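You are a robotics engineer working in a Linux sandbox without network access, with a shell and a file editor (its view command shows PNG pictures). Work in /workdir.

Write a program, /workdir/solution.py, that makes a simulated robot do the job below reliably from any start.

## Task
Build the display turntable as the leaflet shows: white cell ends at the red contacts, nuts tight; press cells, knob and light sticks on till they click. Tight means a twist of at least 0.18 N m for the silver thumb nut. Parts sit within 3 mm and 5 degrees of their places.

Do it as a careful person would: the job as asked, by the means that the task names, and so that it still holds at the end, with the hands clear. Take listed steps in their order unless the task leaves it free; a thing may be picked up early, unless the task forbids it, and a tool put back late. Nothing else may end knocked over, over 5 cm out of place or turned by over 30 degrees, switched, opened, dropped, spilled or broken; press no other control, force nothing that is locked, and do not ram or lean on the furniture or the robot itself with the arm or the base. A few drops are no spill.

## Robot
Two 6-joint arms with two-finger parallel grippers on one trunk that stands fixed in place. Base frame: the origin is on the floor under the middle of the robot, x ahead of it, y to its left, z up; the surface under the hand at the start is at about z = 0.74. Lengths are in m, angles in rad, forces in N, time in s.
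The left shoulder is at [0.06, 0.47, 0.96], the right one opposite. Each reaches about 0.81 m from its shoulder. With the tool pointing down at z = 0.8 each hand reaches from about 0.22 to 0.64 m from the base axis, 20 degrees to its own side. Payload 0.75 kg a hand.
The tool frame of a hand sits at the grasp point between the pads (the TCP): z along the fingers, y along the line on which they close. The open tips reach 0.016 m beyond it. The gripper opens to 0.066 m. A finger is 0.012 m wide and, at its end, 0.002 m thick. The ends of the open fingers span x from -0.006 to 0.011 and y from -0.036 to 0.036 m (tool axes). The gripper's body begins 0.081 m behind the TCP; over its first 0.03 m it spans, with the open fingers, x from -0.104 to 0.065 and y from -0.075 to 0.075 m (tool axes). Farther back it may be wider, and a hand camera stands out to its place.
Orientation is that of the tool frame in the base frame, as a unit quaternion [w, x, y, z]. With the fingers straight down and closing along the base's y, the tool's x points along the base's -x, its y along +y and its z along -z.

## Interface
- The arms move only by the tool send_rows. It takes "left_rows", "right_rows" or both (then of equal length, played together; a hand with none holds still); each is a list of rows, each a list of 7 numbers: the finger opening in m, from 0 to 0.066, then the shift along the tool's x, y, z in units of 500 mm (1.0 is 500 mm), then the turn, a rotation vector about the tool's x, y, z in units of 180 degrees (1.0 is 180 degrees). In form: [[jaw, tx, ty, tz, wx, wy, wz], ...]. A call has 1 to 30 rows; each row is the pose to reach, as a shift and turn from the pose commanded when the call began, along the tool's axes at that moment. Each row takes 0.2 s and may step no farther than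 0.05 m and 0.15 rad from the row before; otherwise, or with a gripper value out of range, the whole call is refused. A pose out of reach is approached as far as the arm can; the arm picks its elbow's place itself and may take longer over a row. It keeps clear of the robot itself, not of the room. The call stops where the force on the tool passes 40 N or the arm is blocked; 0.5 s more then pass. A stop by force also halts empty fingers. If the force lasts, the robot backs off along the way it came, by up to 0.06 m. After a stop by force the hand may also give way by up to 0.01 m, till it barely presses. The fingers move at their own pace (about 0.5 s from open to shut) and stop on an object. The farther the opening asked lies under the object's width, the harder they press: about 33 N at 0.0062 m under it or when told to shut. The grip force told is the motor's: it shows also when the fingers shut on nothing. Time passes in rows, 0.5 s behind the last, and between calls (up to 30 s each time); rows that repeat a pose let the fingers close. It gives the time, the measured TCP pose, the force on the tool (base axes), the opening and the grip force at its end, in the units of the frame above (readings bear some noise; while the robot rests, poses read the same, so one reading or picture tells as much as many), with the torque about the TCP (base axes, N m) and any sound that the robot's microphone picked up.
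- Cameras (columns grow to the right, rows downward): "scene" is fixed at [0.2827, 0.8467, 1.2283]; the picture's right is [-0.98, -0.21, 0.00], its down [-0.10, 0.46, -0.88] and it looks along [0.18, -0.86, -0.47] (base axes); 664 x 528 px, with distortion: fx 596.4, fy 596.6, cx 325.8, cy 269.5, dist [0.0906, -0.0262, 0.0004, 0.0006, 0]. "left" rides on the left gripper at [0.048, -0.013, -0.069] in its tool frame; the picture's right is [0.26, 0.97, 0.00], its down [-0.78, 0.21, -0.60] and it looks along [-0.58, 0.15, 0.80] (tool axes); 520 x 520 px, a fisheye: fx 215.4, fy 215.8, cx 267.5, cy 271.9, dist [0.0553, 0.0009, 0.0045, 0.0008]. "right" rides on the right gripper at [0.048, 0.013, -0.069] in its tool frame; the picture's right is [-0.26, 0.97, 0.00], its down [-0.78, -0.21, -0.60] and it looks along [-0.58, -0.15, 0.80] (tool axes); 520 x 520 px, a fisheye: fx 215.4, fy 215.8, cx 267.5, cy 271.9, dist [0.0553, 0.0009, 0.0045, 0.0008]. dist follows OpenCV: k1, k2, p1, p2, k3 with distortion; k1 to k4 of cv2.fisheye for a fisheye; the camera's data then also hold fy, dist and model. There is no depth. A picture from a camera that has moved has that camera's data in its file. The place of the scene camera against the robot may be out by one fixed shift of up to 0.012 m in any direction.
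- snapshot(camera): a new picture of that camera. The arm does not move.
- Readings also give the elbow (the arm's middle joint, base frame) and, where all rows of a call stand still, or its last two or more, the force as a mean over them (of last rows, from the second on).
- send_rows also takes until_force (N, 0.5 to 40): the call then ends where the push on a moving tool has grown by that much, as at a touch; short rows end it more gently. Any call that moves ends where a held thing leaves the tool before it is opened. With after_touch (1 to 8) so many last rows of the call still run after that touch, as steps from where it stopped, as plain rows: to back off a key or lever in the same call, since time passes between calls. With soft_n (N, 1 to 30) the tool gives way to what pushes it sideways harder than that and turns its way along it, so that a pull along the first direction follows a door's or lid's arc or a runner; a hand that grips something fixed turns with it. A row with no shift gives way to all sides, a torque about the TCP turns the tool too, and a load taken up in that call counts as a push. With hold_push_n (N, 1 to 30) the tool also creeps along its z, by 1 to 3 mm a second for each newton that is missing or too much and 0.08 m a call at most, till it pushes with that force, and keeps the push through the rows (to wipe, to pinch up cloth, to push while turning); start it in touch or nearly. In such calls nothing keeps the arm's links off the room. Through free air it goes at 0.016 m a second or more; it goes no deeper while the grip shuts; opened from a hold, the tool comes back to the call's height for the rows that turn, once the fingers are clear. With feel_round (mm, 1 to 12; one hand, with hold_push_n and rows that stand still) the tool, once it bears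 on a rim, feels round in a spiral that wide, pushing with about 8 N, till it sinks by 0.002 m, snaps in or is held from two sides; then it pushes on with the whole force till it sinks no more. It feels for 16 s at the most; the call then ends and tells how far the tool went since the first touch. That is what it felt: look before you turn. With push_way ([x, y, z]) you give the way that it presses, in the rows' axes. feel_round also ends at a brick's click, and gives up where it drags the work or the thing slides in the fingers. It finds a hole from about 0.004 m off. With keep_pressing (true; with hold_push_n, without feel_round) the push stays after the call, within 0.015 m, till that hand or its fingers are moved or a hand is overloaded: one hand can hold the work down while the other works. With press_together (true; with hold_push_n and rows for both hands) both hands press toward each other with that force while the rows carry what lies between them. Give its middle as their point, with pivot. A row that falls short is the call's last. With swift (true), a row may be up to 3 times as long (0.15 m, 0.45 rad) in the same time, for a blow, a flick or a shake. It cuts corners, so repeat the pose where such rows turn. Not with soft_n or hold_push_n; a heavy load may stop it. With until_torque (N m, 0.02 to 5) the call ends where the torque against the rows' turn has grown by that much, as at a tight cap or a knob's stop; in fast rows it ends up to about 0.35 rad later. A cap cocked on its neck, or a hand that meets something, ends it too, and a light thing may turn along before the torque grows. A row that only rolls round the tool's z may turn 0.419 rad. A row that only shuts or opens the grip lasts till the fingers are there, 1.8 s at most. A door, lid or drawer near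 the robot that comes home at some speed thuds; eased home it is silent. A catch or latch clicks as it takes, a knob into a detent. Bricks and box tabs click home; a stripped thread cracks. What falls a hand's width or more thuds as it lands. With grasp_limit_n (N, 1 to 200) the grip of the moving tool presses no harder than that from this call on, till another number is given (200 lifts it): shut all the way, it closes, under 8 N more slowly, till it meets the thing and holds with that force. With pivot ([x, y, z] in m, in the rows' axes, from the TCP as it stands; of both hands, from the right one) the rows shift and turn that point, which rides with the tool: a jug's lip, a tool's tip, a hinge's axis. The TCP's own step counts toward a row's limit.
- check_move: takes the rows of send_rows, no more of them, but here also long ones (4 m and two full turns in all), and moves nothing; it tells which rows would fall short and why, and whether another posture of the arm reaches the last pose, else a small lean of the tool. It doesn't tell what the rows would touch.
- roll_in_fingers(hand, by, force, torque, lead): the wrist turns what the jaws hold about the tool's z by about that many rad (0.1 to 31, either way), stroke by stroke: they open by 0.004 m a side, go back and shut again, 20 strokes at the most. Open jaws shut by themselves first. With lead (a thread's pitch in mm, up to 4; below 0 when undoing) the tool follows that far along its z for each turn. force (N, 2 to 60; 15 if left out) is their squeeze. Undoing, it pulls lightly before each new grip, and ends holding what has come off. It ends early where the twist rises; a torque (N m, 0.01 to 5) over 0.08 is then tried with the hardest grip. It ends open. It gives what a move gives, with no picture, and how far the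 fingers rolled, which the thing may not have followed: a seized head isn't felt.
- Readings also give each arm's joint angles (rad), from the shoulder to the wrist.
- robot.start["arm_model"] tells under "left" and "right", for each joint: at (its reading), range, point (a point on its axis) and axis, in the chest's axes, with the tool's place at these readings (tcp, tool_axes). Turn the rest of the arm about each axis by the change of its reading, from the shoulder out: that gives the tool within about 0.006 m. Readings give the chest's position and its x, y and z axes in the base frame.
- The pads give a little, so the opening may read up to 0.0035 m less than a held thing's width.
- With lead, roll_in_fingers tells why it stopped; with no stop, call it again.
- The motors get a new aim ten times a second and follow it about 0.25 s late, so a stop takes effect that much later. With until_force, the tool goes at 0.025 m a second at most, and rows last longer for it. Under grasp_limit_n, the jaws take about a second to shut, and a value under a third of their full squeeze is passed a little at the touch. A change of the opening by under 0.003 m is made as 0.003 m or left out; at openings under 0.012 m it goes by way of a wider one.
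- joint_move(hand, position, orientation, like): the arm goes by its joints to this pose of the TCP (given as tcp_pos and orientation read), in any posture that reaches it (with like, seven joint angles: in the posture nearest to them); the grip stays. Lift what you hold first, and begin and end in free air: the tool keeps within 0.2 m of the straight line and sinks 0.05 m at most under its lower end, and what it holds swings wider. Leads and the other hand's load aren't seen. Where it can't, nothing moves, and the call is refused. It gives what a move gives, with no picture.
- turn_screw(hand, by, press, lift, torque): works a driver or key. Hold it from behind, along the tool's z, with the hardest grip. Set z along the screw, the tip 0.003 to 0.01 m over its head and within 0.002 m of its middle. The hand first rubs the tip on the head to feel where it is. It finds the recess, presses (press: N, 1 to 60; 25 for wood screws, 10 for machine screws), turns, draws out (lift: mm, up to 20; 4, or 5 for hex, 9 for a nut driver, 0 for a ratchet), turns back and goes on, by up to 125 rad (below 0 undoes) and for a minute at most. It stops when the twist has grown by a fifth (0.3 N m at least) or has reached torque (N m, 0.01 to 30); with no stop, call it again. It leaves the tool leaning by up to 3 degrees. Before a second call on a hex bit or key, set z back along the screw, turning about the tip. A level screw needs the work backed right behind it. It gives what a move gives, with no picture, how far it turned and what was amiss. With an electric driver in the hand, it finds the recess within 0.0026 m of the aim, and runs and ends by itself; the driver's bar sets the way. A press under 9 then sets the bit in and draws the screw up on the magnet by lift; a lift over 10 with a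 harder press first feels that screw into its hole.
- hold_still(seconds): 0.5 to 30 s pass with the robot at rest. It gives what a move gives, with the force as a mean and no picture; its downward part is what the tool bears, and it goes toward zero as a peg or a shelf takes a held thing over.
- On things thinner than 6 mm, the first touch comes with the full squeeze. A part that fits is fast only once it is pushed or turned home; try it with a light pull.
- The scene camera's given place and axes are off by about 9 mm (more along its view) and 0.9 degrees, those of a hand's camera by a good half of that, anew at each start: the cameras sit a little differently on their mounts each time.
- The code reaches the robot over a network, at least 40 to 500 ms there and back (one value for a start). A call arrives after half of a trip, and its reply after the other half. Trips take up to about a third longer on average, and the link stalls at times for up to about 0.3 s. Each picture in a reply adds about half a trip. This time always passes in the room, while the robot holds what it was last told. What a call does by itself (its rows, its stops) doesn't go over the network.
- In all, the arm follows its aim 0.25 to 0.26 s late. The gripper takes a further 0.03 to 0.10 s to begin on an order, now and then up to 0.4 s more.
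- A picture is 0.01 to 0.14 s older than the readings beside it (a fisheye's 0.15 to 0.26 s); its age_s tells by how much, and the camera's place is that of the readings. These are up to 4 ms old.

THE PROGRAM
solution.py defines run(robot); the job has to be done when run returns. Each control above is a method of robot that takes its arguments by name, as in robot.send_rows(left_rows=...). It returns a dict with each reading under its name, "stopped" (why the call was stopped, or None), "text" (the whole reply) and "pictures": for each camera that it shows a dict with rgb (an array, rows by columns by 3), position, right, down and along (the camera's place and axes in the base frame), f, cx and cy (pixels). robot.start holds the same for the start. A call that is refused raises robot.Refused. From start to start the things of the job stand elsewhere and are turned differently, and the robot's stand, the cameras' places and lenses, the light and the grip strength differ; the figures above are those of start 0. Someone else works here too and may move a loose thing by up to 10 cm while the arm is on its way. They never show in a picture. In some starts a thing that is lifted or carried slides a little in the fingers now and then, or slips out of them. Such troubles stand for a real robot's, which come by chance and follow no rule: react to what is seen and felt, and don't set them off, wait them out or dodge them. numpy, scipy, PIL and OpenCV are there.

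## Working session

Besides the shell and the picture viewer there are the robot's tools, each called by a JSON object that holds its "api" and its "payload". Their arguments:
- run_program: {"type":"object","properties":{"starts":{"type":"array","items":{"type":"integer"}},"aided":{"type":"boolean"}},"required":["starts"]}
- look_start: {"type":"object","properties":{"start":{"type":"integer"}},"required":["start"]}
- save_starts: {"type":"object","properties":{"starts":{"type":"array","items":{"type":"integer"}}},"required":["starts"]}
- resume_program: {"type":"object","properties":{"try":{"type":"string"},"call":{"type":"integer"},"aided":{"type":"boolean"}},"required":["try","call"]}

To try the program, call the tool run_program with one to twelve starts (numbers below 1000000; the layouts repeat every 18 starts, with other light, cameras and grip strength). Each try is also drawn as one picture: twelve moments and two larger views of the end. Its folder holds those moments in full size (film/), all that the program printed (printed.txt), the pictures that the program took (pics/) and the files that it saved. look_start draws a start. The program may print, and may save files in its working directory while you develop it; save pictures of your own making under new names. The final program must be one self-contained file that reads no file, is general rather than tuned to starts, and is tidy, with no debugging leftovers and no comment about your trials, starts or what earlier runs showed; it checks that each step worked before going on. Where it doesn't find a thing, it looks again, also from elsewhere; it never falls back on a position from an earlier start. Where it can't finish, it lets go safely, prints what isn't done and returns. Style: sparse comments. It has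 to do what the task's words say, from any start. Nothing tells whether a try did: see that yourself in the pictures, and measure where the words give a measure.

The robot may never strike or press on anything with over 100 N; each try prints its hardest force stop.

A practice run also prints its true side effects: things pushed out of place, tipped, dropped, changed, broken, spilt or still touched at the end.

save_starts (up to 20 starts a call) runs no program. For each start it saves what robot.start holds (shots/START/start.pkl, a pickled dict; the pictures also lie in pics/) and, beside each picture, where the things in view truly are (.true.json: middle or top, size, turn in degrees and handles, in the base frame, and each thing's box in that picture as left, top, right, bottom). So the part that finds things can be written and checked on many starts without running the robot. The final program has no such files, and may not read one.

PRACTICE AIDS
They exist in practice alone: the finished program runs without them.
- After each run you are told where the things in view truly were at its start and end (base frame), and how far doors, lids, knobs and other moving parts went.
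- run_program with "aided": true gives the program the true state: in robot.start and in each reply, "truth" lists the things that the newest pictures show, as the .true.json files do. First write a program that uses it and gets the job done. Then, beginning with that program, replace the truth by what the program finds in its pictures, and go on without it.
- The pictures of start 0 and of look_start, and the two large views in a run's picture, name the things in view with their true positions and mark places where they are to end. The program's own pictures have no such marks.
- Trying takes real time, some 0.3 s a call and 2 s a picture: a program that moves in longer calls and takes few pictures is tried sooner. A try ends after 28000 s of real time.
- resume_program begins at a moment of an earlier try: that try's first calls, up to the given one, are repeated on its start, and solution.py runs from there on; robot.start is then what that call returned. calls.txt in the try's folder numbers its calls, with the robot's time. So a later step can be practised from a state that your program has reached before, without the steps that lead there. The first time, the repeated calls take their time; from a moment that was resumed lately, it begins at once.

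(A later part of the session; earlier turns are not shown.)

```bash
cd /workdir; wc -l src/*.py dev/*.py | tail -60; cat dev/mk.sh
```

```text
   177 src/h_parts.py
    57 src/i_rig.py
   260 src/j_bench.py
   115 src/k_haul.py
   315 src/l_build.py
   200 src/m_job.py
    13 dev/a_tmp.py
    26 dev/arm0.py
    30 dev/ba.py
    19 dev/ba_base.py
    22 dev/ba_deck.py
    33 dev/ba_parts.py
    19 dev/cam.py
    30 dev/cs.py
    19 dev/drops.py
    25 dev/ds.py
    13 dev/dz.py
     9 dev/ed.py
    19 dev/env.py
    23 dev/ev.py
    61 dev/finger_fit.py
   233 dev/hooks.py
    24 dev/ident.py
    23 dev/ins.py
    18 dev/j_old.py
    23 dev/kin.py
    28 dev/kit0.py
    40 dev/lib0.py
    24 dev/lv.py
    22 dev/mkds.py
    13 dev/mont.py
    15 dev/off.py
    21 dev/ortho.py
    15 dev/parts0.py
    16 dev/plot.py
     6 dev/pm.py
    36 dev/sm.py
    20 dev/t1.py
    31 dev/t10.py
    23 dev/t2.py
    19 dev/t3.py
    15 dev/t4.py
    22 dev/t5.py
    23 dev/t6.py
    24 dev/t7.py
    14 dev/t8.py
    18 dev/t9.py
    10 dev/truths.py
    41 dev/x1.py
    36 dev/x10.py
    41 dev/x11.py
    16 dev/x2.py
     5 dev/x3.py
    15 dev/x4.py
    14 dev/x5.py
    17 dev/x6.py
     6 dev/x7.py
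    22 dev/x8.py
    13 dev/x9.py
  3523 total
#!/bin/bash
# mk.sh script.py : solution.py = pieces + dev hooks + script
cd /workdir; cat src/[a-y]_*.py dev/hooks.py "$@" > solution.py; python3 -c "import ast;ast.parse(open('solution.py').read())"
```

```bash
cd /workdir; cat src/j_bench.py
```

```text
# ---------------------------------------------------------------- the bench

MIDDLE = np.array([0.46, 0.03, TABLE_Z])
CALIBRATION_VIEWS = [(-0.1, 0, 0.17, 0, 0), (-0.02, 0, 0.13, 0.55, 0), (-0.06, 0.04, 0.15, 0.1, 1.6),
                     (-0.06, -0.04, 0.15, 0.3, -1.6), (-0.2, 0, 0.17, 0.7, 0), (-0.08, 0, 0.12, 0, 0.3)]
GLANCES = np.array([(0, 0, 0), (0.09, 0, 0), (-0.05, 0.07, 0), (-0.05, -0.07, 0)])


def reaching(hand, p, tilt=0.0, spin=0.0):
    """Tool pose at p that leans no more than it must."""
    for lean in np.arange(tilt, 1.1, 0.02):
        T = hand.aimed(p, lean, spin)
        q = inverse(hand.sign, T)
        if q is not None and q[2] > 0.6:
            return T
    return hand.raised(T, 0)


def watching(hand, point, distance, tilt=0.25, spin=0.0):
    """Tool pose from which the camera has the point in the clear part of its picture."""
    for lean in np.arange(tilt, 1.2, 0.04):
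        T = hand.aimed(point, lean, spin)
        T[:3, 3] -= T[:3, :3] @ (hand.mount[:3, 3] + distance * np.array([-0.12, 0, 1]))
        q = inverse(hand.sign, T)
        if q is not None and q[2] > 0.55:
            break
    T[0, 3] += max(TRUNK_X + 0.01 - wrist(T)[0], 0)
    return hand.raised(T, 0)


def on_floor(p):
    return np.array([p[0], p[1], TABLE_Z])


class Bench:
    """What stands where on the table, and the way of the hands over it."""

    def __init__(self, robot):
        self.robot, self.hands = robot, {side: Hand(robot, side) for side in ('left', 'right')}
        self.rig, self.loose, self.held, self.out = Rig(), [], None, set()
        self.front, self.gap, self.flats, self.rejected = None, None, [], []
        self.last_seen, self.astray = MIDDLE, False

    def scene(self):
        return self.rig.scene() + [(PARTS[name].body, T) for name, T in self.loose]

    def places(self, kind):
        return [T for name, T in self.loose if name == kind]

    def preferred(self, part):
        return sorted(self.hands.values(), key=lambda hand: hand.side != part.side)

    def forget(self, T):
        """Strikes the part at T from the list, so that it is looked for unless it is taken."""
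        self.loose = [item for item in self.loose if item[1] is not T]
        self.last_seen, self.astray = T[:3, 3], True

    def route(self, hand, T, height=0.0):
        """The way to T, at this height or just high enough to pass over everything."""
        load = np.array([[0, 0, 0.018]])
        if self.held and self.held[0] is hand:
            load = np.vstack([load, apply(inv(self.held[2]), self.held[1].body.corners())])
        load = np.vstack([load @ at[:3, :3].T for at in (hand.tool, T)])
        line, top = np.linspace(hand.tool[:2, 3], T[:2, 3], 20), TABLE_Z + (0.035 if self.gap else 0.105)
        for body, at in self.scene():
            corners = apply(at, body.corners())
            middle = corners[:, :2].mean(0)
            if norm(line - middle).min() < norm(corners[:, :2] - middle).max() + norm(load[:, :2]).max() + 0.04:
                top = max(top, corners[:, 2].max())
        return hand.route(T, max(top + 0.018 - load[:, 2].min(), height))

    def park(self, *hands):
        hands = [hand for hand in hands if hand.side in self.out]
        if hands:
            play({hand: hand.plan(self.route(hand, hand.home)) for hand in hands})
        self.out -= {hand.side for hand in hands}

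    def travel(self, hand, T, height=0.0):
        self.park(*(other for other in self.hands.values() if other is not hand))
        self.out.add(hand.side)
        hand.follow(self.route(hand, T, height), 0.025 if self.held else 0.04)

    def watch(self, hand, point, distance, tilt=0.25, spin=0.0):
        self.travel(hand, watching(hand, point, distance, tilt, spin))
        return hand.look()

    def find_base(self, hand, centre):
        for aside in GLANCES:
            found = self.rig.search(self.watch(hand, on_floor(centre) + aside, 0.34), centre + aside, 0.17)
            if found:
                self.rig.T = found.T
                return
        raise Trouble('the base is nowhere to be seen')

    def calibrate(self):
        """Learns the true posture of both arms from views of the base."""
        for _ in range(3):
            self.find_base(self.hands['right'], MIDDLE)
            sights = []
            for hand in self.hands['right'], self.hands['left']:
                out = unit((self.rig.T[:3, 3] - shoulder(hand.sign)) * [1, 1, 0])
                for k, (along, across, height, tilt, spin) in enumerate(CALIBRATION_VIEWS):
                    p = on_floor(self.rig.T[:3, 3]) + along * out + across * np.cross(UP, out) + height * UP
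                    self.travel(hand, reaching(hand, p, tilt, spin))
                    view = hand.look()
                    found = self.rig.fit(view, self.rig.T, 9, 2.5)
                    if found.score < 0.6:
                        found = self.rig.search(view, self.rig.T[:3, 3], 0.08) or found
                    found = self.rig.fit(view, found.T, 3, 1.5)
                    if found.score > 0.5:
                        sights.append((hand, view.q, found.seen))
                        self.rig.T, miss = calibrate(self.hands.values(), sights)
            note('calibrated', len(sights), miss, self.rig.T[:2, 3], yaw_of(self.rig.T) / DEG)
            if len(sights) > 9 and miss < 3:
                return
        raise Trouble('the cameras cannot be calibrated')

    def missing(self, kind):
        return max(sum(name == kind for name, _ in STEPS), 1) - self.rig.count(kind) - len(self.places(kind))

    def ground(self, p):
        """How far the table, tray or base under a point lies over a tray's floor."""
        floors = [(0, T, (0.164, 0.129)) for kind, T in self.loose if not PARTS[kind].grips]
        floors.append((0.046 if self.rig.count('deck') else 0.001, self.rig.T, (0.105, 0.085)))
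        return max([-0.004] + [z for z, T, half in floors if np.all(np.abs(apply(inv(T), p)[:2]) < half)])

    def weigh(self, view, body, T, shift, turn):
        """The merit and pose of a body fitted near T, in a list that is empty where the fit is not credible."""
        scene, eye = self.scene(), view.hand.camera(view.q)[:3, 3]
        fit = locate(view, body, T, shift, turn, scene)
        ray = unit(apply(fit.T, [body.corners().mean(0)]) - eye)
        taken = any(body.cast(apply(inv(at), eye), ray @ at[:3, :3])[0] < 9 for other, at in scene if other is body)
        if taken or fit.score < 0.45 or fit.count < 21:
            return []
        return [(fit.score + 0.5 * max(evidence(view, body, fit.T, scene), -0.6), fit.T)]

    def detect(self, views, kind, centre, reach):
        """Weighed poses of what the views show of a missing kind of part that lies as it was laid out near centre."""
        part, wanted, found = PARTS[kind], self.missing(kind), []
        known = [item for item in self.scene() if item[0] not in (LEFT_TRAY, RIGHT_TRAY)]
        grounds = [WOOD, SLATE if part.side == 'left' else GREY][:2 if part.grips else 1]
        rise, lean = (5, 3) if kind in ('deck', 'platter') else (0.3, 0.2) if part.grips else (0.05, 0.02)
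        for view in views if wanted > 0 else ():
            for _, T in spot(view, part.body, part.rests, grounds, centre, reach, known)[:wanted + (6 if kind == 'stick' else 2)]:
                found += self.weigh(view, part.body, T, [3, 3, rise], [lean, lean, 6 if len(part.rests) > 1 else 0.1])
        return found

    def adopt(self, kind, found):
        if found: note('found', kind, *[f'{s:.2f}@{T[0, 3] / MM:.0f},{T[1, 3] / MM:.0f},{T[2, 3] / MM:.0f}' for s, T in distinct(found, 0.02)[:self.missing(kind) + 1]])
        self.loose[:0] = [(kind, T) for _, T in distinct(found, 0.02)[:self.missing(kind)]]

    def survey(self, hand):
        """Finds a hand's tray and the parts on it."""
        kinds, tray = [kind for kind, part in PARTS.items() if part.side == hand.side], f'{hand.side} tray'
        for aside in GLANCES:
            centre = np.array([0.44, 0.02 + 0.29 * hand.sign, TABLE_Z]) + aside
            views = [self.watch(hand, centre, 0.38)]
            for kind in kinds[:kinds.index(tray) + 1]:
                self.adopt(kind, self.detect(views, kind, centre + [0.04, 0, 0], 0.18 if kind == tray else 0.27))
            if self.places(tray):
                break
        else:
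            raise Trouble(f'the {tray} is nowhere to be seen')
        centre = self.places(tray)[0][:3, 3]
        views.append(self.watch(hand, centre + [0.07, 0, 0], 0.3))
        for kind in kinds:
            self.adopt(kind, self.detect(views, kind, centre, 0.24))

    def measure_lane(self, hand):
        """Finds the room between the trays, and how near the table's edge a foot of the base may come."""
        right, left = (apply(self.places(kind)[0], PARTS[kind].body.corners()) for kind in ('right tray', 'left tray'))
        self.gap = right[:, 1].max(), left[:, 1].min()
        for x in (0.29, 0.33, 0.25):
            edge = table_edge(self.watch(hand, on_floor((x, np.mean(self.gap))), 0.3, 0.1), np.mean(self.gap), self.scene())
            if edge is not None:
                break
        else:
            edge = max(left[:, 0].min(), right[:, 0].min()) - 0.03
        self.front = max(edge + 0.01, 0.29)
        trays = [(PARTS[kind].body, T) for kind, T in self.loose if not PARTS[kind].grips]
        for hand in self.hands.values():
            hand.setting = [(TABLE, pose([edge - TABLE.lo[0, 0], 0, TABLE_Z])), *trays]
        note('lane', self.gap, edge, left[:, 0].min(), right[:, 0].min())

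    def explore(self):
        for hand in self.hands.values():
            hand.jump(hand.joints(lifted(hand.home, 0.03)))
        self.calibrate()
        for hand in self.hands.values():
            self.survey(hand)
        self.flats = [T[:3, 3] * [1, 1, 0] for kind, T in self.loose if kind in ('motor', 'orange', 'blue', 'green', 'knob', 'nut')]
        self.measure_lane(self.hands['right'])

    def inspect(self, kind, point):
        """Looks closely from two sides at what may be the part; returns the merit and pose of each way in which it may lie."""
        part, scene, hand = PARTS[kind], self.scene(), min(self.hands.values(), key=lambda hand: span(hand, pose(point)))
        body, across, views = SOLIDS.get(part.body, part.body), unit(np.cross(UP, point - shoulder(hand.sign))), []
        for side in SIDES:
            aim, distance = point + side * (0.045 + body.size / 4) * across, 0.15 + body.size
            while clearance(watching(hand, aim, distance, 0.1), gripper_points(OPEN), scene) < 0.02:
                distance += 0.02
            views.append(self.watch(hand, aim, distance, 0.1))
        return self.judge(part, body, views, point)

    def judge(self, part, body, views, point):
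        scene, found = self.scene(), []
        traces = [Trace(view, scene, point, 1.5 * body.size + 0.015, body.size / 12) for view in views]
        stains = [trace.stains(body) for trace in traces]
        if not all(stains):
            return []
        point = crossing([trace.eye for trace in traces], [stain[0][1] for stain in stains])
        if point[2] < TABLE_Z - 0.01:
            return []
        poses = list(likely_poses(traces, body, point, part.rests, TRAY_Z + self.ground(point)))
        most = max(sum(trace.merit(body, T)[0] for trace in traces) for T, _ in poses)
        for T, flat in poses if most > 0 else ():
            level = flat and part.tilt(T) < 3 * DEG
            face, shift, turn = (part.body if level else body), *(([1.5, 1.5, 0.5], [0.5, 0.5, 4]) if flat else (1.5, 4))
            for view in views:
                fit = locate(view, face, T, shift, turn, scene)
                T = fit.T if fit.score > 0.4 else T
            edges = np.mean([locate(view, face, T, 0.6, 1, scene).score for view in views])
            gain, count = np.sum([trace.merit(body, T) for trace in traces], 0)
            afloat = max(abs(clearance(T, body.rim, scene)) - 3 * MM, 0) / 0.03 * (body.size < 0.06)
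            doubt = 0.3 * sum(norm((T - other)[:2, 3]) < 0.02 for other in self.rejected)
            found.append((gain / most - 1 + edges + 0.08 * flat + 0.05 * level - afloat - doubt, part.rolled(T)))
            log_pose(found[-1][0], T, gain / most, gain / (count + 1), edges, flat, level, afloat)
        return found

    def search(self, kind, near):
        """Looks for a part around near, then on its tray and around the base, each time from another side."""
        part, base, found, seen = PARTS[kind], self.rig.T[:3, 3], [], []
        body = SOLIDS.get(part.body, part.body)
        for aside, spin in zip(GLANCES, (0, 0, 0.9, -0.9)):
            for centre in near + aside, self.places(f'{part.side} tray')[0][:3, 3] + aside, base + aside:
                view = self.watch(self.hands['left' if centre[1] > 0 else 'right'], on_floor(centre), 0.3, 0.25, spin)
                trace = Trace(view, self.scene(), lifted(pose(on_floor(centre)), 0.015)[:3, 3], 0.22, 2 * MM)
                for level, ray, depth in trace.stains(body)[:2]:
                    point = trace.eye + ray * (depth - min(body.size / 2, 0.015))
                    if depth < 9 and all(norm(point - other) > body.size for other in seen):
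                        note('  stain', kind, level, point / MM)
                        seen.append(point)
                        found += self.inspect(kind, point)
                    if any(merit > 0.55 for merit, _ in found):
                        return self.adopt(kind, found)
            if any(merit > 0.2 for merit, _ in found):
                break
        if not found:
            raise Trouble(f'the {part.name} is nowhere to be seen')
        self.adopt(kind, found)

    def relocate(self):
        """Finds the base again, wherever it has got to."""
        free = [hand for hand in self.hands.values() if not (self.held and self.held[0] is hand)]
        hand = min(free, key=lambda hand: span(hand, self.rig.T))
        if not self.rig.see(self.watch(hand, self.rig.T[:3, 3], 0.25), 5, 2.5):
            self.find_base(hand, self.rig.T[:3, 3])
            self.rig.see(self.watch(hand, self.rig.T[:3, 3], 0.25), 5, 2.5)
```

```bash
cd /workdir; cat src/g_trace.py src/g_spot.py
```

```text
# ---------------------------------------------------------------- finding a part in any pose

SOLIDS = {NUT: Body(rod(0, 0, 12.3, 6, 16, SILVER), rod(0, 0, 6, 0, 6, SILVER), rod(0, 0, 3, -0.05, 16.05, BLACK), shade=0.7, step=2)}


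def misfit(seen, colours):
    """How unlikely it is that these colours look like the tones seen. Brightness and saturation vary most."""
    model = tones(colours)
    miss, hue, strength = seen - model, unit(model[..., 1:]), norm(model[..., 1:])
    along = (miss[..., 1:] * hue).sum(-1)
    across = np.sqrt(np.abs((miss[..., 1:] ** 2).sum(-1) - along ** 2))
    return np.log1p((miss[..., 0] / 0.3) ** 2 + (along / (0.08 + 0.2 * strength)) ** 2 + (across / (0.07 + 0.08 * strength)) ** 2)


class Trace:
    """What a view shows within reach of centre, against what the known scene would have it show."""

    def __init__(self, view, scene, centre, reach, step):
        camera = view.hand.camera(view.q)
        scene, self.eye = staged(view, [(SOLIDS.get(body, body), T) for body, T in scene]), camera[:3, 3]
        blur = max(0.4 * step * view.lens.f[0] / norm(centre - self.eye), 0.6)
        picture = tones(cv2.GaussianBlur(view.rgb, (0, 0), blur) * (0.75 / np.percentile(view.rgb, 92)))

        def compare(count, step):
            rays = unit(lattice(centre, count, step, centre[2]) - self.eye)
            depth, colour = view.colours(rays.reshape(-1, 3) @ camera[:3, :3], scene)
            seen = sample(picture, view.lens.project(rays @ camera[:3, :3]))
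            return rays, depth.reshape(rays.shape[:2]) * view.clear(rays @ camera[:3, :3]), seen, colour.reshape(rays.shape)

        _, depth, seen, colour = compare(20, 0.009)
        cast = np.median((seen - tones(colour))[(depth > 0) & (depth < 9)], 0)
        self.rays, self.depth, seen, colour = compare(int(reach / step), step)
        self.seen, self.step, slack = seen - cast, step, max(int(1.5 * MM / step), 1)
        self.doubt = np.min([misfit(self.seen, np.roll(colour, (i, j), (0, 1))) for i in (-slack, 0, slack) for j in (-slack, 0, slack)], 0)
        self.doubt = np.minimum(self.doubt, 3) * (self.depth < 9)

    def gain(self, colours, where=...):
        return np.clip(self.doubt[where] - misfit(self.seen[where], colours), -1.5, 2)

    def stains(self, body):
        """Rays to the patches that have the body's colours without a known cause, best first, with the scene's depth."""
        radius = np.median(np.ptp(body.corners(), axis=0)) / 2
        gain = np.max([self.gain(colour * shade) for colour in np.unique(body.colour, axis=0) for shade in (1, body.shade)], 0)
        level = cv2.GaussianBlur(np.maximum(gain, 0) * (self.depth > 0), (0, 0), 0.6 * radius / self.step)
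        peaks = (level > 0.35) & (self.depth > 0) & (level >= cv2.dilate(level, np.ones((2 * int(radius / self.step) + 1,) * 2)))
        return sorted(zip(level[peaks], self.rays[peaks], self.depth[peaks]), key=lambda stain: -stain[0])

    def merit(self, body, T):
        """The gain summed over what would be seen of the body at T, and the number of those spots."""
        way = apply(T, body.middle) - self.eye
        near = (self.rays @ unit(way) > np.sqrt(1 - min(body.size / norm(way), 1) ** 2)) & (self.depth > 0)
        depth, colours = body.cast(apply(inv(T), self.eye), self.rays[near] @ T[:3, :3])
        near[near] = shown = depth < np.minimum(self.depth[near] + 2 * MM, 9)
        return self.gain(colours[shown], near).sum(), shown.sum()


def crossing(eyes, rays):
    """The point nearest to these lines of sight."""
    across = [np.eye(3) - np.outer(ray, ray) for ray in rays]
    return np.linalg.solve(sum(across), sum(A @ eye for A, eye in zip(across, eyes)))


def stable_tilts(body):
    """The tilts in which a round body stays lying on a flat floor."""
    tilts = np.arange(-2, 183) * DEG
    heights = [-((body.rim - body.centroid) @ rot_y(tilt)[2]).min() for tilt in tilts]
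    return [tilts[i] for i in range(2, 183) if heights[i] <= min(heights[max(i - 9, 0):i + 10])]


def improved(loss, T, body, shift, turn):
    """The pose of least loss near T, within about this shift (a share of the body's size) and turn."""
    rng, centre, mean, spread = np.random.default_rng(0), apply(T, body.centroid), np.zeros(6), np.eye(6)

    def moved(x):
        R = rot(x[3:] * turn) @ T[:3, :3]
        return pose(centre + x[:3] * shift * body.size - R @ body.centroid, R)

    for _ in range(8):
        x = mean + rng.standard_normal((45, 6)) @ spread.T
        best = x[np.argsort([loss(moved(v)) for v in x])[:7]]
        spread = np.linalg.cholesky(0.6 * (best - mean).T @ (best - mean) / 7 + 0.2 * spread @ spread.T)
        mean = best[:4].mean(0)
    return moved(mean)


def likely_poses(traces, body, point, rests, floor):
    """Poses near point in which the body explains the traces best: flat on the floor, or propped in any way.

    Each comes with whether it is a flat one. Large things are taken not to turn over."""
    def sunk(T):
        return floor - apply(T, body.rim)[:, 2].min()

    def loss(T):
        return -sum(trace.merit(body, T)[0] for trace in traces) * (1 - max(sunk(T) - 2 * MM, 0) / 0.03)

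    def placed(R, flat):
        T = pose(point - R @ body.centroid, R)
        return lifted(T, sunk(T) if flat else max(sunk(T), 0))

    small, starts = body.size < 0.06, []
    for tilt in (stable_tilts(body) if body.round.all() else [0]) if small else ():
        T = min((placed(rot_z(a * DEG) @ rot_y(tilt), True) for a in range(0, 360, 15)), key=loss)
        yield improved(loss, T, body, np.array([0.2, 0.2, 0.02]), np.array([0, 0, 0.25])), True
    turns = [T[:3, :3] for T in rests] + list(Rotation.random(200, 0).as_matrix()) * bool(small)
    for T in sorted((placed(R, False) for R in turns), key=loss):
        if len(starts) < 5 and all(norm((T - other)[:3, 2 if body.round.all() else slice(3)].ravel()) > 0.7 for other in starts):
            starts.append(T)
            yield improved(loss, T, body, 0.18, 0.2), False


# ---------------------------------------------------------------- finding things

TONES = np.array([[0.33, 0.34, 0.33], [1.5, -1.5, 0.0], [0.6, 0.6, -1.2]], np.float32)


def tones(rgb):
    """Logarithmic brightness and colour, in which light and colour cast are mere offsets."""
    return np.log(np.asarray(rgb, np.float32) + 0.08) @ TONES.T


def lattice(centre, count, step, z):
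    ticks = np.arange(-count, count + 1) * step
    return np.stack(np.broadcast_arrays(centre[0] + ticks[:, None], centre[1] + ticks, z), -1)


def open_pixels(view, known, floor=0.0):
    """Where the picture shows neither the fingers nor what the known bodies have above this floor."""
    (height, width), camera = view.rgb.shape[:2], view.hand.camera(view.q)
    rays = view.lens.rays(np.stack(np.meshgrid(np.arange(0.5, width, 2), np.arange(0.5, height, 2)), -1).reshape(-1, 2))
    free, rays = view.clear(rays), rays @ camera[:3, :3].T
    for body, T in known:
        corners = unit(apply(T, body.corners()) - camera[:3, 3])
        middle = unit(corners.mean(0))
        near = np.flatnonzero(free & (rays @ middle > (corners @ middle).min()))
        depth = body.cast(apply(inv(T), camera[:3, 3]), rays[near] @ T[:3, :3])[0]
        free[near] = (depth == 9) | (camera[2, 3] + depth * rays[near, 2] < floor)
    free = cv2.erode(free.reshape(height // 2, width // 2).astype(np.float32), np.ones((3, 3)))
    return cv2.resize(free, (width, height))


def spectra(values, weight, shape):
    layers = np.dstack([np.ones(weight.shape), (values ** 2).sum(-1), values]) * weight[..., None]
    return fft.rfft2(layers.transpose(2, 0, 1).astype(np.float32), shape)


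def likeness(image, pattern, window, shape, places):
    """How well the pattern matches at each place (1 at best), over the part of its window that is in sight."""
    a, b = image, spectra(pattern, window, shape).conj()
    products = np.array([a[0] * b[0], a[1] * b[0] + a[0] * b[1], (a[2:] * b[2:]).sum(0), *(a[2:] * b[0]), *(a[0] * b[2:])])
    count, squares, shared, *sums = fft.irfft2(products, shape)[:, :places, :places]
    count, sums = np.maximum(count, 1), np.array(sums)
    spread = squares - (sums ** 2).sum(0) / count
    shared = shared - (sums[:3] * sums[3:]).sum(0) / count
    return 2 * shared / (spread + 0.01 * count) * np.clip(3 * count / window.sum() - 0.6, 0, 1)


def spot(view, body, rests, grounds, centre, reach, known=()):
    """Likely poses of a body within reach of centre, best first, each with its likeness.

    rests are its possible poses over the origin, grounds the colours that it may lie on."""
    camera, corners = view.hand.camera(view.q), apply(rests[0], body.corners())
    eye, free = camera[:3, 3], open_pixels(view, known, corners[:, 2].min() + 2.5 * MM)
    z, rise, radius = corners[:, 2].mean(), np.ptp(corners[:, 2]) / 2, norm(corners[:, :2]).max()
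    step = max(radius / 16, rise / 12, 1.2 * MM)
    blur = max(0.4 * step * view.lens.f[0] / norm(np.r_[centre[:2], z] - eye), 0.5)
    picture = tones(cv2.GaussianBlur(view.rgb, (0, 0), blur) * (0.75 / np.percentile(view.rgb, 92)))
    tiles = int(reach * rise / (2.2 * step * (eye[2] - z))) + 1
    half, found = int(reach / tiles / step) + 1, []
    for i, j in np.ndindex(tiles, tiles):
        middle = np.r_[centre[:2] + (2 * np.array([i, j]) + 1 - tiles) * reach / tiles, 0]
        slant = norm((middle - eye)[:2]) / (eye[2] - z)
        size = int((radius + rise * min(slant, 2)) / step) + 4
        uv = view.lens.project(apply(inv(camera), lattice(middle, half + size, step, z)))
        seen = sample(free, uv)
        if slant > 2 or seen.mean() < 0.1:
            continue
        shape, scores = [fft.next_fast_len(len(uv), True)] * 2, []
        image, rays = spectra(sample(picture, uv), seen, shape), unit(lattice(middle, size, step, z) - eye)
        for rest in rests:
            T = pose(middle) @ rest
            depth, colour = body.cast(apply(inv(T), eye), rays.reshape(-1, 3) @ T[:3, :3])
            inside = (depth < 9).reshape(rays.shape[:2])
            window = cv2.dilate(inside.astype(np.uint8), cv2.getStructuringElement(cv2.MORPH_ELLIPSE, (9, 9)))
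            patterns = [cv2.GaussianBlur(np.where(inside[..., None], colour.reshape(rays.shape), ground), (0, 0), 0.7) for ground in grounds]
            scores.append(np.max([likeness(image, tones(pattern), window, shape, 2 * half + 1) for pattern in patterns], 0))
        best, which = np.max(scores, 0), np.argmax(scores, 0)
        for a, b in np.argwhere((best > 0.25) & (best >= cv2.dilate(best, np.ones((7, 7))))):
            found.append((best[a, b], pose(middle + np.array([a - half, b - half, 0]) * step) @ rests[which[a, b]]))
    return distinct(found, radius)


def evidence(view, body, T, others):
    """How much better the picture is explained with the body at T than without it (1 at best)."""
    back = inv(view.hand.camera(view.q))
    corners = view.lens.project(apply(back @ T, body.corners()))
    step = max(np.ptp(corners, axis=0).max() / 44, 1)
    uv = np.stack(np.meshgrid(*map(np.arange, corners.min(0) - 5 * step, corners.max(0) + 5 * step, (step, step))), -1)
    rays = view.lens.rays(uv).reshape(-1, 3)
    behind, without = view.colours(rays, staged(view, others))
    depth, colour = view.colours(rays, [(body, back @ T)])
    inside, clear = (depth < behind).reshape(uv.shape[:2]), view.clear(rays).reshape(uv.shape[:2])
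    if (inside & clear).sum() < 20:
        return 0.0
    window = clear & (cv2.dilate(inside.astype(np.uint8), np.ones((7, 7))) > 0)
    seen = sample(cv2.GaussianBlur(view.rgb, (0, 0), 0.7 * step), uv) * (0.75 / np.percentile(view.rgb, 92))
    models = np.where(inside.reshape(-1, 1), colour, without), without
    present, absent = [(tones(seen) - tones(cv2.GaussianBlur(model.reshape(seen.shape), (0, 0), 1.0)))[window].var(0).sum() for model in models]
    return 1 - (present + 0.002) / (absent + 0.002)


def distinct(found, spacing):
    kept = []
    for score, T in sorted(found, key=lambda item: -item[0]):
        if all(norm((T - other)[:2, 3]) > spacing for _, other in kept):
            kept.append((score, T))
    return kept


def headings(T, period, step):
    """T turned about the vertical in steps over period degrees."""
    return [pose(R=rot_z(a * DEG)) @ T for a in range(0, period, step)]


def table_edge(view, y, known):
    """Where the bright table begins, along the line at y."""
    points = lattice((0.3, y), 80, 2 * MM, TABLE_Z)[:, 60:100]
    uv = view.lens.project(apply(inv(view.hand.camera(view.q)), points))
    seen = sample(open_pixels(view, known), uv)
    level = (sample(view.rgb, uv).mean(-1) * seen).sum(1) / (seen.sum(1) + 1e-6)
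    rise = np.where(np.minimum(seen.mean(1)[6:], seen.mean(1)[:-6]) > 0.3, level[6:] - level[:-6], 0)
    return points[rise.argmax() + 3, 0, 0] if rise.max() > 0.3 * level[rise.argmax() + 6] else None
```

```bash
cd /workdir; cat src/h_parts.py src/i_rig.py
```

```text
# ---------------------------------------------------------------- parts and grips

PINCH = np.array([2, 0, 10]) * MM
FINGER_RINGS = [(16, -3, 9, 2.5), (11, -5, 10, 5), (6, -7, 11, 7), (0, -9, 12, 9), (-7, -12, 13, 12), (-14, -14, 15, 15),
                (-22, -17, 17, 19), (-32, -21, 19, 28), (-44, -25, 22, 39), (-58, -28, 23, 39)]
PALM = np.array([(x, y, -81) for x in np.linspace(-104, 65, 14) for y in np.linspace(-75, 75, 11)]
                + [(x, y, -62) for x in (40, 52, 64) for y in (-26, -13, 0, 13, 26)]) * MM
LYING = pose(R=rot_y(np.pi / 2))
LEANS = np.arange(-42, 64, 7) * DEG
TRAY_Z = TABLE_Z + 4 * MM


def gripper_points(jaw):
    fingers = [(x, side * (jaw / MM / 2 + y), z) for z, x0, x1, thick in FINGER_RINGS
               for x in np.linspace(x0, x1, 3 if z > -10 else 5) for y in (thick / 3, thick) for side in SIDES]
    return np.vstack([np.array(fingers) * MM, PALM])


def grip(x, y, floor, heading=0, tilt=0):
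    """Tool pose that pinches at (x, y) with the fingertips at the height floor (mm, degrees)."""
    R = rot_z(heading * DEG) @ rot_y(-tilt * DEG) @ TOOL_DOWN
    drop = 7 * np.cos(tilt * DEG) + max(6 * np.sin(tilt * DEG), -4 * np.sin(tilt * DEG))
    return pose(np.array([x, y, floor + drop]) * MM - R @ PINCH, R)


def squared(hold, planned):
    """The hold once the pads have centred the part and turned its faces to theirs."""
    side, pinch = planned[:3, 1], apply(hold, PINCH)
    R = rot(np.cross(hold[:3, 1], side)) @ hold[:3, :3]
    return pose(pinch - side * (side @ (pinch - planned[:3, 3])) - R @ PINCH, R)


def turns(*degrees):
    return [pose(R=rot_z(a * DEG)) for a in degrees]


def resting(height, period=1, step=1, lay=np.eye(4)):
    """The poses in which a thing may lie this high (mm) over the table."""
    return headings(lifted(TABLE_TOP, height * MM) @ lay, period, step)


class Part:
    """A kind of part. Its grips are tool poses in its frame, its twins the turns that leave it as it is.

    It meets its seat entry mm above it, and can be seated about leeway mm beyond an upright hand's reach.
    One that has to click is pushed with up to click newtons while it is held."""

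    def __init__(self, name, side, body, rests, width=0, grips=(), twins=(), entry=0, leeway=0, click=0):
        self.name, self.side, self.body, self.rests, self.width = name, side, body, rests, width * MM
        self.grips, self.twins, self.entry, self.leeway, self.click = grips, twins, entry * MM, leeway * MM, click
        self.ajar, self.tall = self.width + (0.007 if width > 10 else 0.028), bool(body.hi[:, 2].max() > 0.055)

    def tilt(self, T):
        """How far the part at T is from lying as it should."""
        return abs(lean_of(T) - lean_of(self.rests[0]))

    def rolled(self, T):
        """T turned about the part's axis so that a lying part has its x downward, as its grips expect."""
        return T @ pose(R=rot_z(np.arctan2(-T[2, 1], -T[2, 0]) * (self.rests[0][2, 2] < 0.5)))

    def fills(self, width):
        return max(self.width - 4.5 * MM, 1 * MM) < width < self.width + 2.5 * MM


ROUND, ROLLS, TILTS = turns(*range(0, 360, 15)), turns(0, -8, 8, -16, 16), range(0, 40, 4)
BOTH_WAYS = [(heading, tilt) for heading in (0, 180) for tilt in (0, 6, 12, 18, 24, -6, -12)]


def upright(floor):
    return [grip(0, 0, floor, 0, tilt) for tilt in TILTS]


def lying(floor):
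    return [inv(LYING) @ grip(0, 0, floor, 90 + way, tilt) for way, tilt in BOTH_WAYS]


# Large things come first, as each is looked for in what the earlier ones leave of a picture.
PARTS = {
    'deck': Part('deck', 'left', DECK, resting(15, 360, 10), 30,
                 [grip(0, 0, 6.5, h, t) for h in range(0, 360, 15) for t in (0, 6, 12)], turns(0), 25, 40),
    'backdrop': Part('backdrop', 'left', BACKDROP, resting(4, 180, 15), 4,
                     [grip(x, 0, 85, *way) for x in (0, -25, 25) for way in BOTH_WAYS], turns(0, 180), 9.5, 50),
    'left tray': Part('left tray', 'left', LEFT_TRAY, resting(0, 180, 6)),
    'nut': Part('thumb nut', 'left', NUT, resting(4), 25, [grip(0, 0, 4) @ pose([PINCH[0], 0, 0])], ROUND, 9, 12),
    'wheel': Part('wheel', 'left', WHEEL, resting(11, 180, 30, LYING), 16, lying(-1), ROLLS, 4.5, 60),
    'stick': Part('light stick', 'left', STICK, resting(4), 16, upright(23), ROUND, 8.3, 60, 29),
    'platter': Part('platter', 'right', PLATTER, resting(14), 43, upright(8.5), ROUND, 6.5, 100),
    'orange': Part('orange gear', 'right', ORANGE_GEAR, resting(4), 16, upright(24), ROUND, 17, 100),
    'right tray': Part('right tray', 'right', RIGHT_TRAY, resting(0, 180, 6)),
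    'motor': Part('motor', 'right', MOTOR, resting(4, 360, 20), 28, [grip(-2, 0, 3.5, *way) for way in BOTH_WAYS], turns(0), 7.5, 40),
    'blue': Part('blue gear', 'right', BLUE_GEAR, resting(4), 16, upright(9), ROUND, 17, 100),
    'green': Part('green gear', 'right', GREEN_GEAR, resting(4), 16, upright(9), ROUND, 17, 100),
    'cell': Part('cell', 'right', CELL, resting(17, 360, 20, LYING), 49, lying(6.5), ROLLS, 17.6, 40, 13),
    'knob': Part('knob', 'right', KNOB, resting(4), 20, upright(3), ROUND, 9.8, 60, 17),
}


def crosswise(kind, z, width, headings=range(0, 360, 12)):
    """A kind of part as it is taken when it has tumbled: across its body at the height z (mm), from any side."""
    part = PARTS[kind]
    return Part(part.name, part.side, SOLIDS.get(part.body, part.body), part.rests, width,
                [pose([0, 0, z * MM], rot_z(a * DEG)) for a in headings])


TUMBLED = {'motor': [crosswise('motor', 7.5, 28, (0, 180)), crosswise('motor', 7.5, 58, (90, 270))],
           'cell': [crosswise('cell', z, 25) for z in (0, -15, 15)],
           'orange': [crosswise('orange', 26, 16), crosswise('orange', 3.5, 59)],
           'blue': [crosswise('blue', 3.5, 30), crosswise('blue', 14, 16)],
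           'green': [crosswise('green', 3.5, 42), crosswise('green', 14, 16)],
           'nut': [crosswise('nut', 11, 25)], 'wheel': [crosswise('wheel', z, 14) for z in (-3, 3)], 'knob': [crosswise('knob', 8, 20)],
           'stick': [crosswise('stick', z, 16) for z in (32, 48)]}


def span(hand, T):
    return norm((T[:3, 3] - shoulder(hand.sign))[:2])


def strain(hand, T, rise):
    """How awkward it is for the arm to stand at T and to rise from there; infinite if it cannot."""
    low, high = inverse(hand.sign, T), inverse(hand.sign, lifted(T, rise))
    if low is None or high is None or min(low[2], high[2]) < 0.4 or wrist(T)[0] < TRUNK_X:
        return np.inf
    if np.any(low < JOINT_LOW + 0.12) or np.any(low > JOINT_HIGH - 0.12):
        return np.inf
    lean = np.arccos(min(-T[2, 2], 1))
    return (lean / 0.4) ** 2 + (low[5] / 2.8) ** 2 + (max(0.95 - min(low[2], high[2]), 0) / 0.35) ** 2


def clearance(T, points, scene):
    points = apply(T, points)
    return min([points[:, 2].min() - TABLE_Z] + [body.distance(apply(inv(at), points)) for body, at in scene
                                                 if norm(at[:3, 3] - T[:3, 3]) < 0.26])


def crowding(T, points, scene):
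    room = clearance(T, points, scene)
    return np.inf if room < 0.5 * MM else (max(6 * MM - room, 0) / (3 * MM)) ** 2


def leaning(side, tilt):
    """Tool orientation that closes along side, with the fingers tilted out of their steepest way down."""
    down = unit(side * side[2] - UP)
    return np.array([np.cross(side, down), side, down]).T @ rot_y(-tilt)


def headroom(T):
    """How far the tool at T could sink before its palm met the low fittings of a tray."""
    return apply(T, PALM)[:, 2].min() - TABLE_Z - 0.019


def landings(part, hold):
    """Costs and tool poses of putting a held part down on a tray's floor over the origin."""
    tips = np.array([(x, 0, z) for z, *xs, _ in FINGER_RINGS for x in xs]) * MM
    for tilt in LEANS:
        T = pose(R=leaning(np.array([0, 1, 0]), tilt)) @ inv(hold)
        T = pose([*-apply(T, part.body.middle)[:2], TRAY_Z + 1.5 * MM - apply(T, part.body.rim)[:, 2].min()]) @ T
        drop = max(0, TRAY_Z + 2 * MM - apply(T @ hold, tips)[:, 2].min(), -headroom(T @ hold))
        yield (part.tilt(T) / (0.1 if part.tall else 0.3)) ** 2 + (drop / (4 * MM)) ** 2 + 2 * tilt ** 2, lifted(T @ hold, drop)


def cheapest(options, surcharge):
    """Of options that begin with their cost, the cheapest once the surcharge is added, or None."""
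    least, best = np.inf, None
    for option in sorted(options, key=lambda option: option[0]):
        if option[0] < least and (cost := option[0] + surcharge(*option[1:])) < least:
            least, best = cost, option[1:]
    return least, best


def best_twin(hand, part, T, hold, scene, rise, jaw):
    """Cost and pose of the twin of T that the hand takes best with this hold."""
    points = gripper_points(jaw)
    options = [(strain(hand, T @ twin @ hold, rise), T @ twin) for twin in part.twins]
    cost, best = cheapest(options, lambda twin: crowding(twin @ hold, points, scene))
    return cost, best and best[0]


# ---------------------------------------------------------------- the turntable

DECK_SEAT = pose([0, 0, 45 * MM])


def seat(x, y, z, yaw=0.0, lay=np.eye(4)):
    return pose(np.array([x, y, z]) * MM, rot_z(yaw)) @ lay


STEPS = [('motor', seat(*CRADLE, 5, np.pi / 2)), *[('cell', seat(*at, 22, 0, LYING)) for at in BEDS],
         *[(gear, seat(*at, 24)) for gear, at in PINS.items()], ('deck', DECK_SEAT),
         *[('nut', seat(*at, 50)) for at in POSTS],
         *[('wheel', seat(x, y, 57, np.arctan2(y, x), LYING)) for x, y in POCKETS],
         ('knob', seat(*SHAFT, 52.8)), ('platter', seat(0, 0, 64)), *[('stick', seat(*at, 53.1)) for at in PEGS],
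         ('backdrop', seat(*SLOT, 50))]


class Rig:
    """The base and what has been built on it."""

    def __init__(self):
        self.T, self.built = None, []

    def count(self, kind):
        return sum(name == kind for name, _ in self.built)

    def scene(self):
        return [] if self.T is None else [(BASE, self.T)] + [(PARTS[name].body, self.T @ at) for name, at in self.built]

    def face(self):
        """The body by which the rig is recognised, and the things that only stand behind or before it."""
        if not self.count('deck'):
            return BASE, [(PARTS[name].body, at) for name, at in self.built]
        firm = ('deck', 'nut', 'knob')
        sharp, vague = zip(*(PARTS[name].body.pieces(at[:3, 3]) for name, at in self.built if name in firm))
        rest = [(PARTS[name].body, at) for name, at in self.built if name not in firm]
        return Body(*np.vstack(sharp), vague=np.vstack(vague)), [(BASE, np.eye(4)), *rest]

    def fit(self, view, T, shift, turn, others=()):
        body, rest = self.face()
        return locate(view, body, T, shift, turn, [*((other, T @ at) for other, at in rest), *others])

    def see(self, view, shift=3.0, turn=1.5, others=()):
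        """Refits the pose from a view; tells whether that worked."""
        found = self.fit(view, on_table(*self.T[:2, 3], yaw_of(self.T)), [shift, shift, 0.8], [0.4, 0.4, turn], others)
        if found.score > 0.45:
            self.T = found.T
        return found.score > 0.45

    def search(self, view, centre, reach):
        """The best fit anywhere within reach of centre, or None."""
        body, at = (DECK, DECK_SEAT) if self.count('deck') else (BASE, np.eye(4))
        guesses = spot(view, body, headings(TABLE_TOP @ at, 360, 10), [WOOD], centre, reach)[:2]
        fits = [self.fit(view, T @ inv(at) @ twin, 8, [3, 3, 5]) for _, T in guesses for twin in turns(0, 180)]
        return max((found for found in fits if found.score > 0.45), key=lambda found: found.score, default=None)
```

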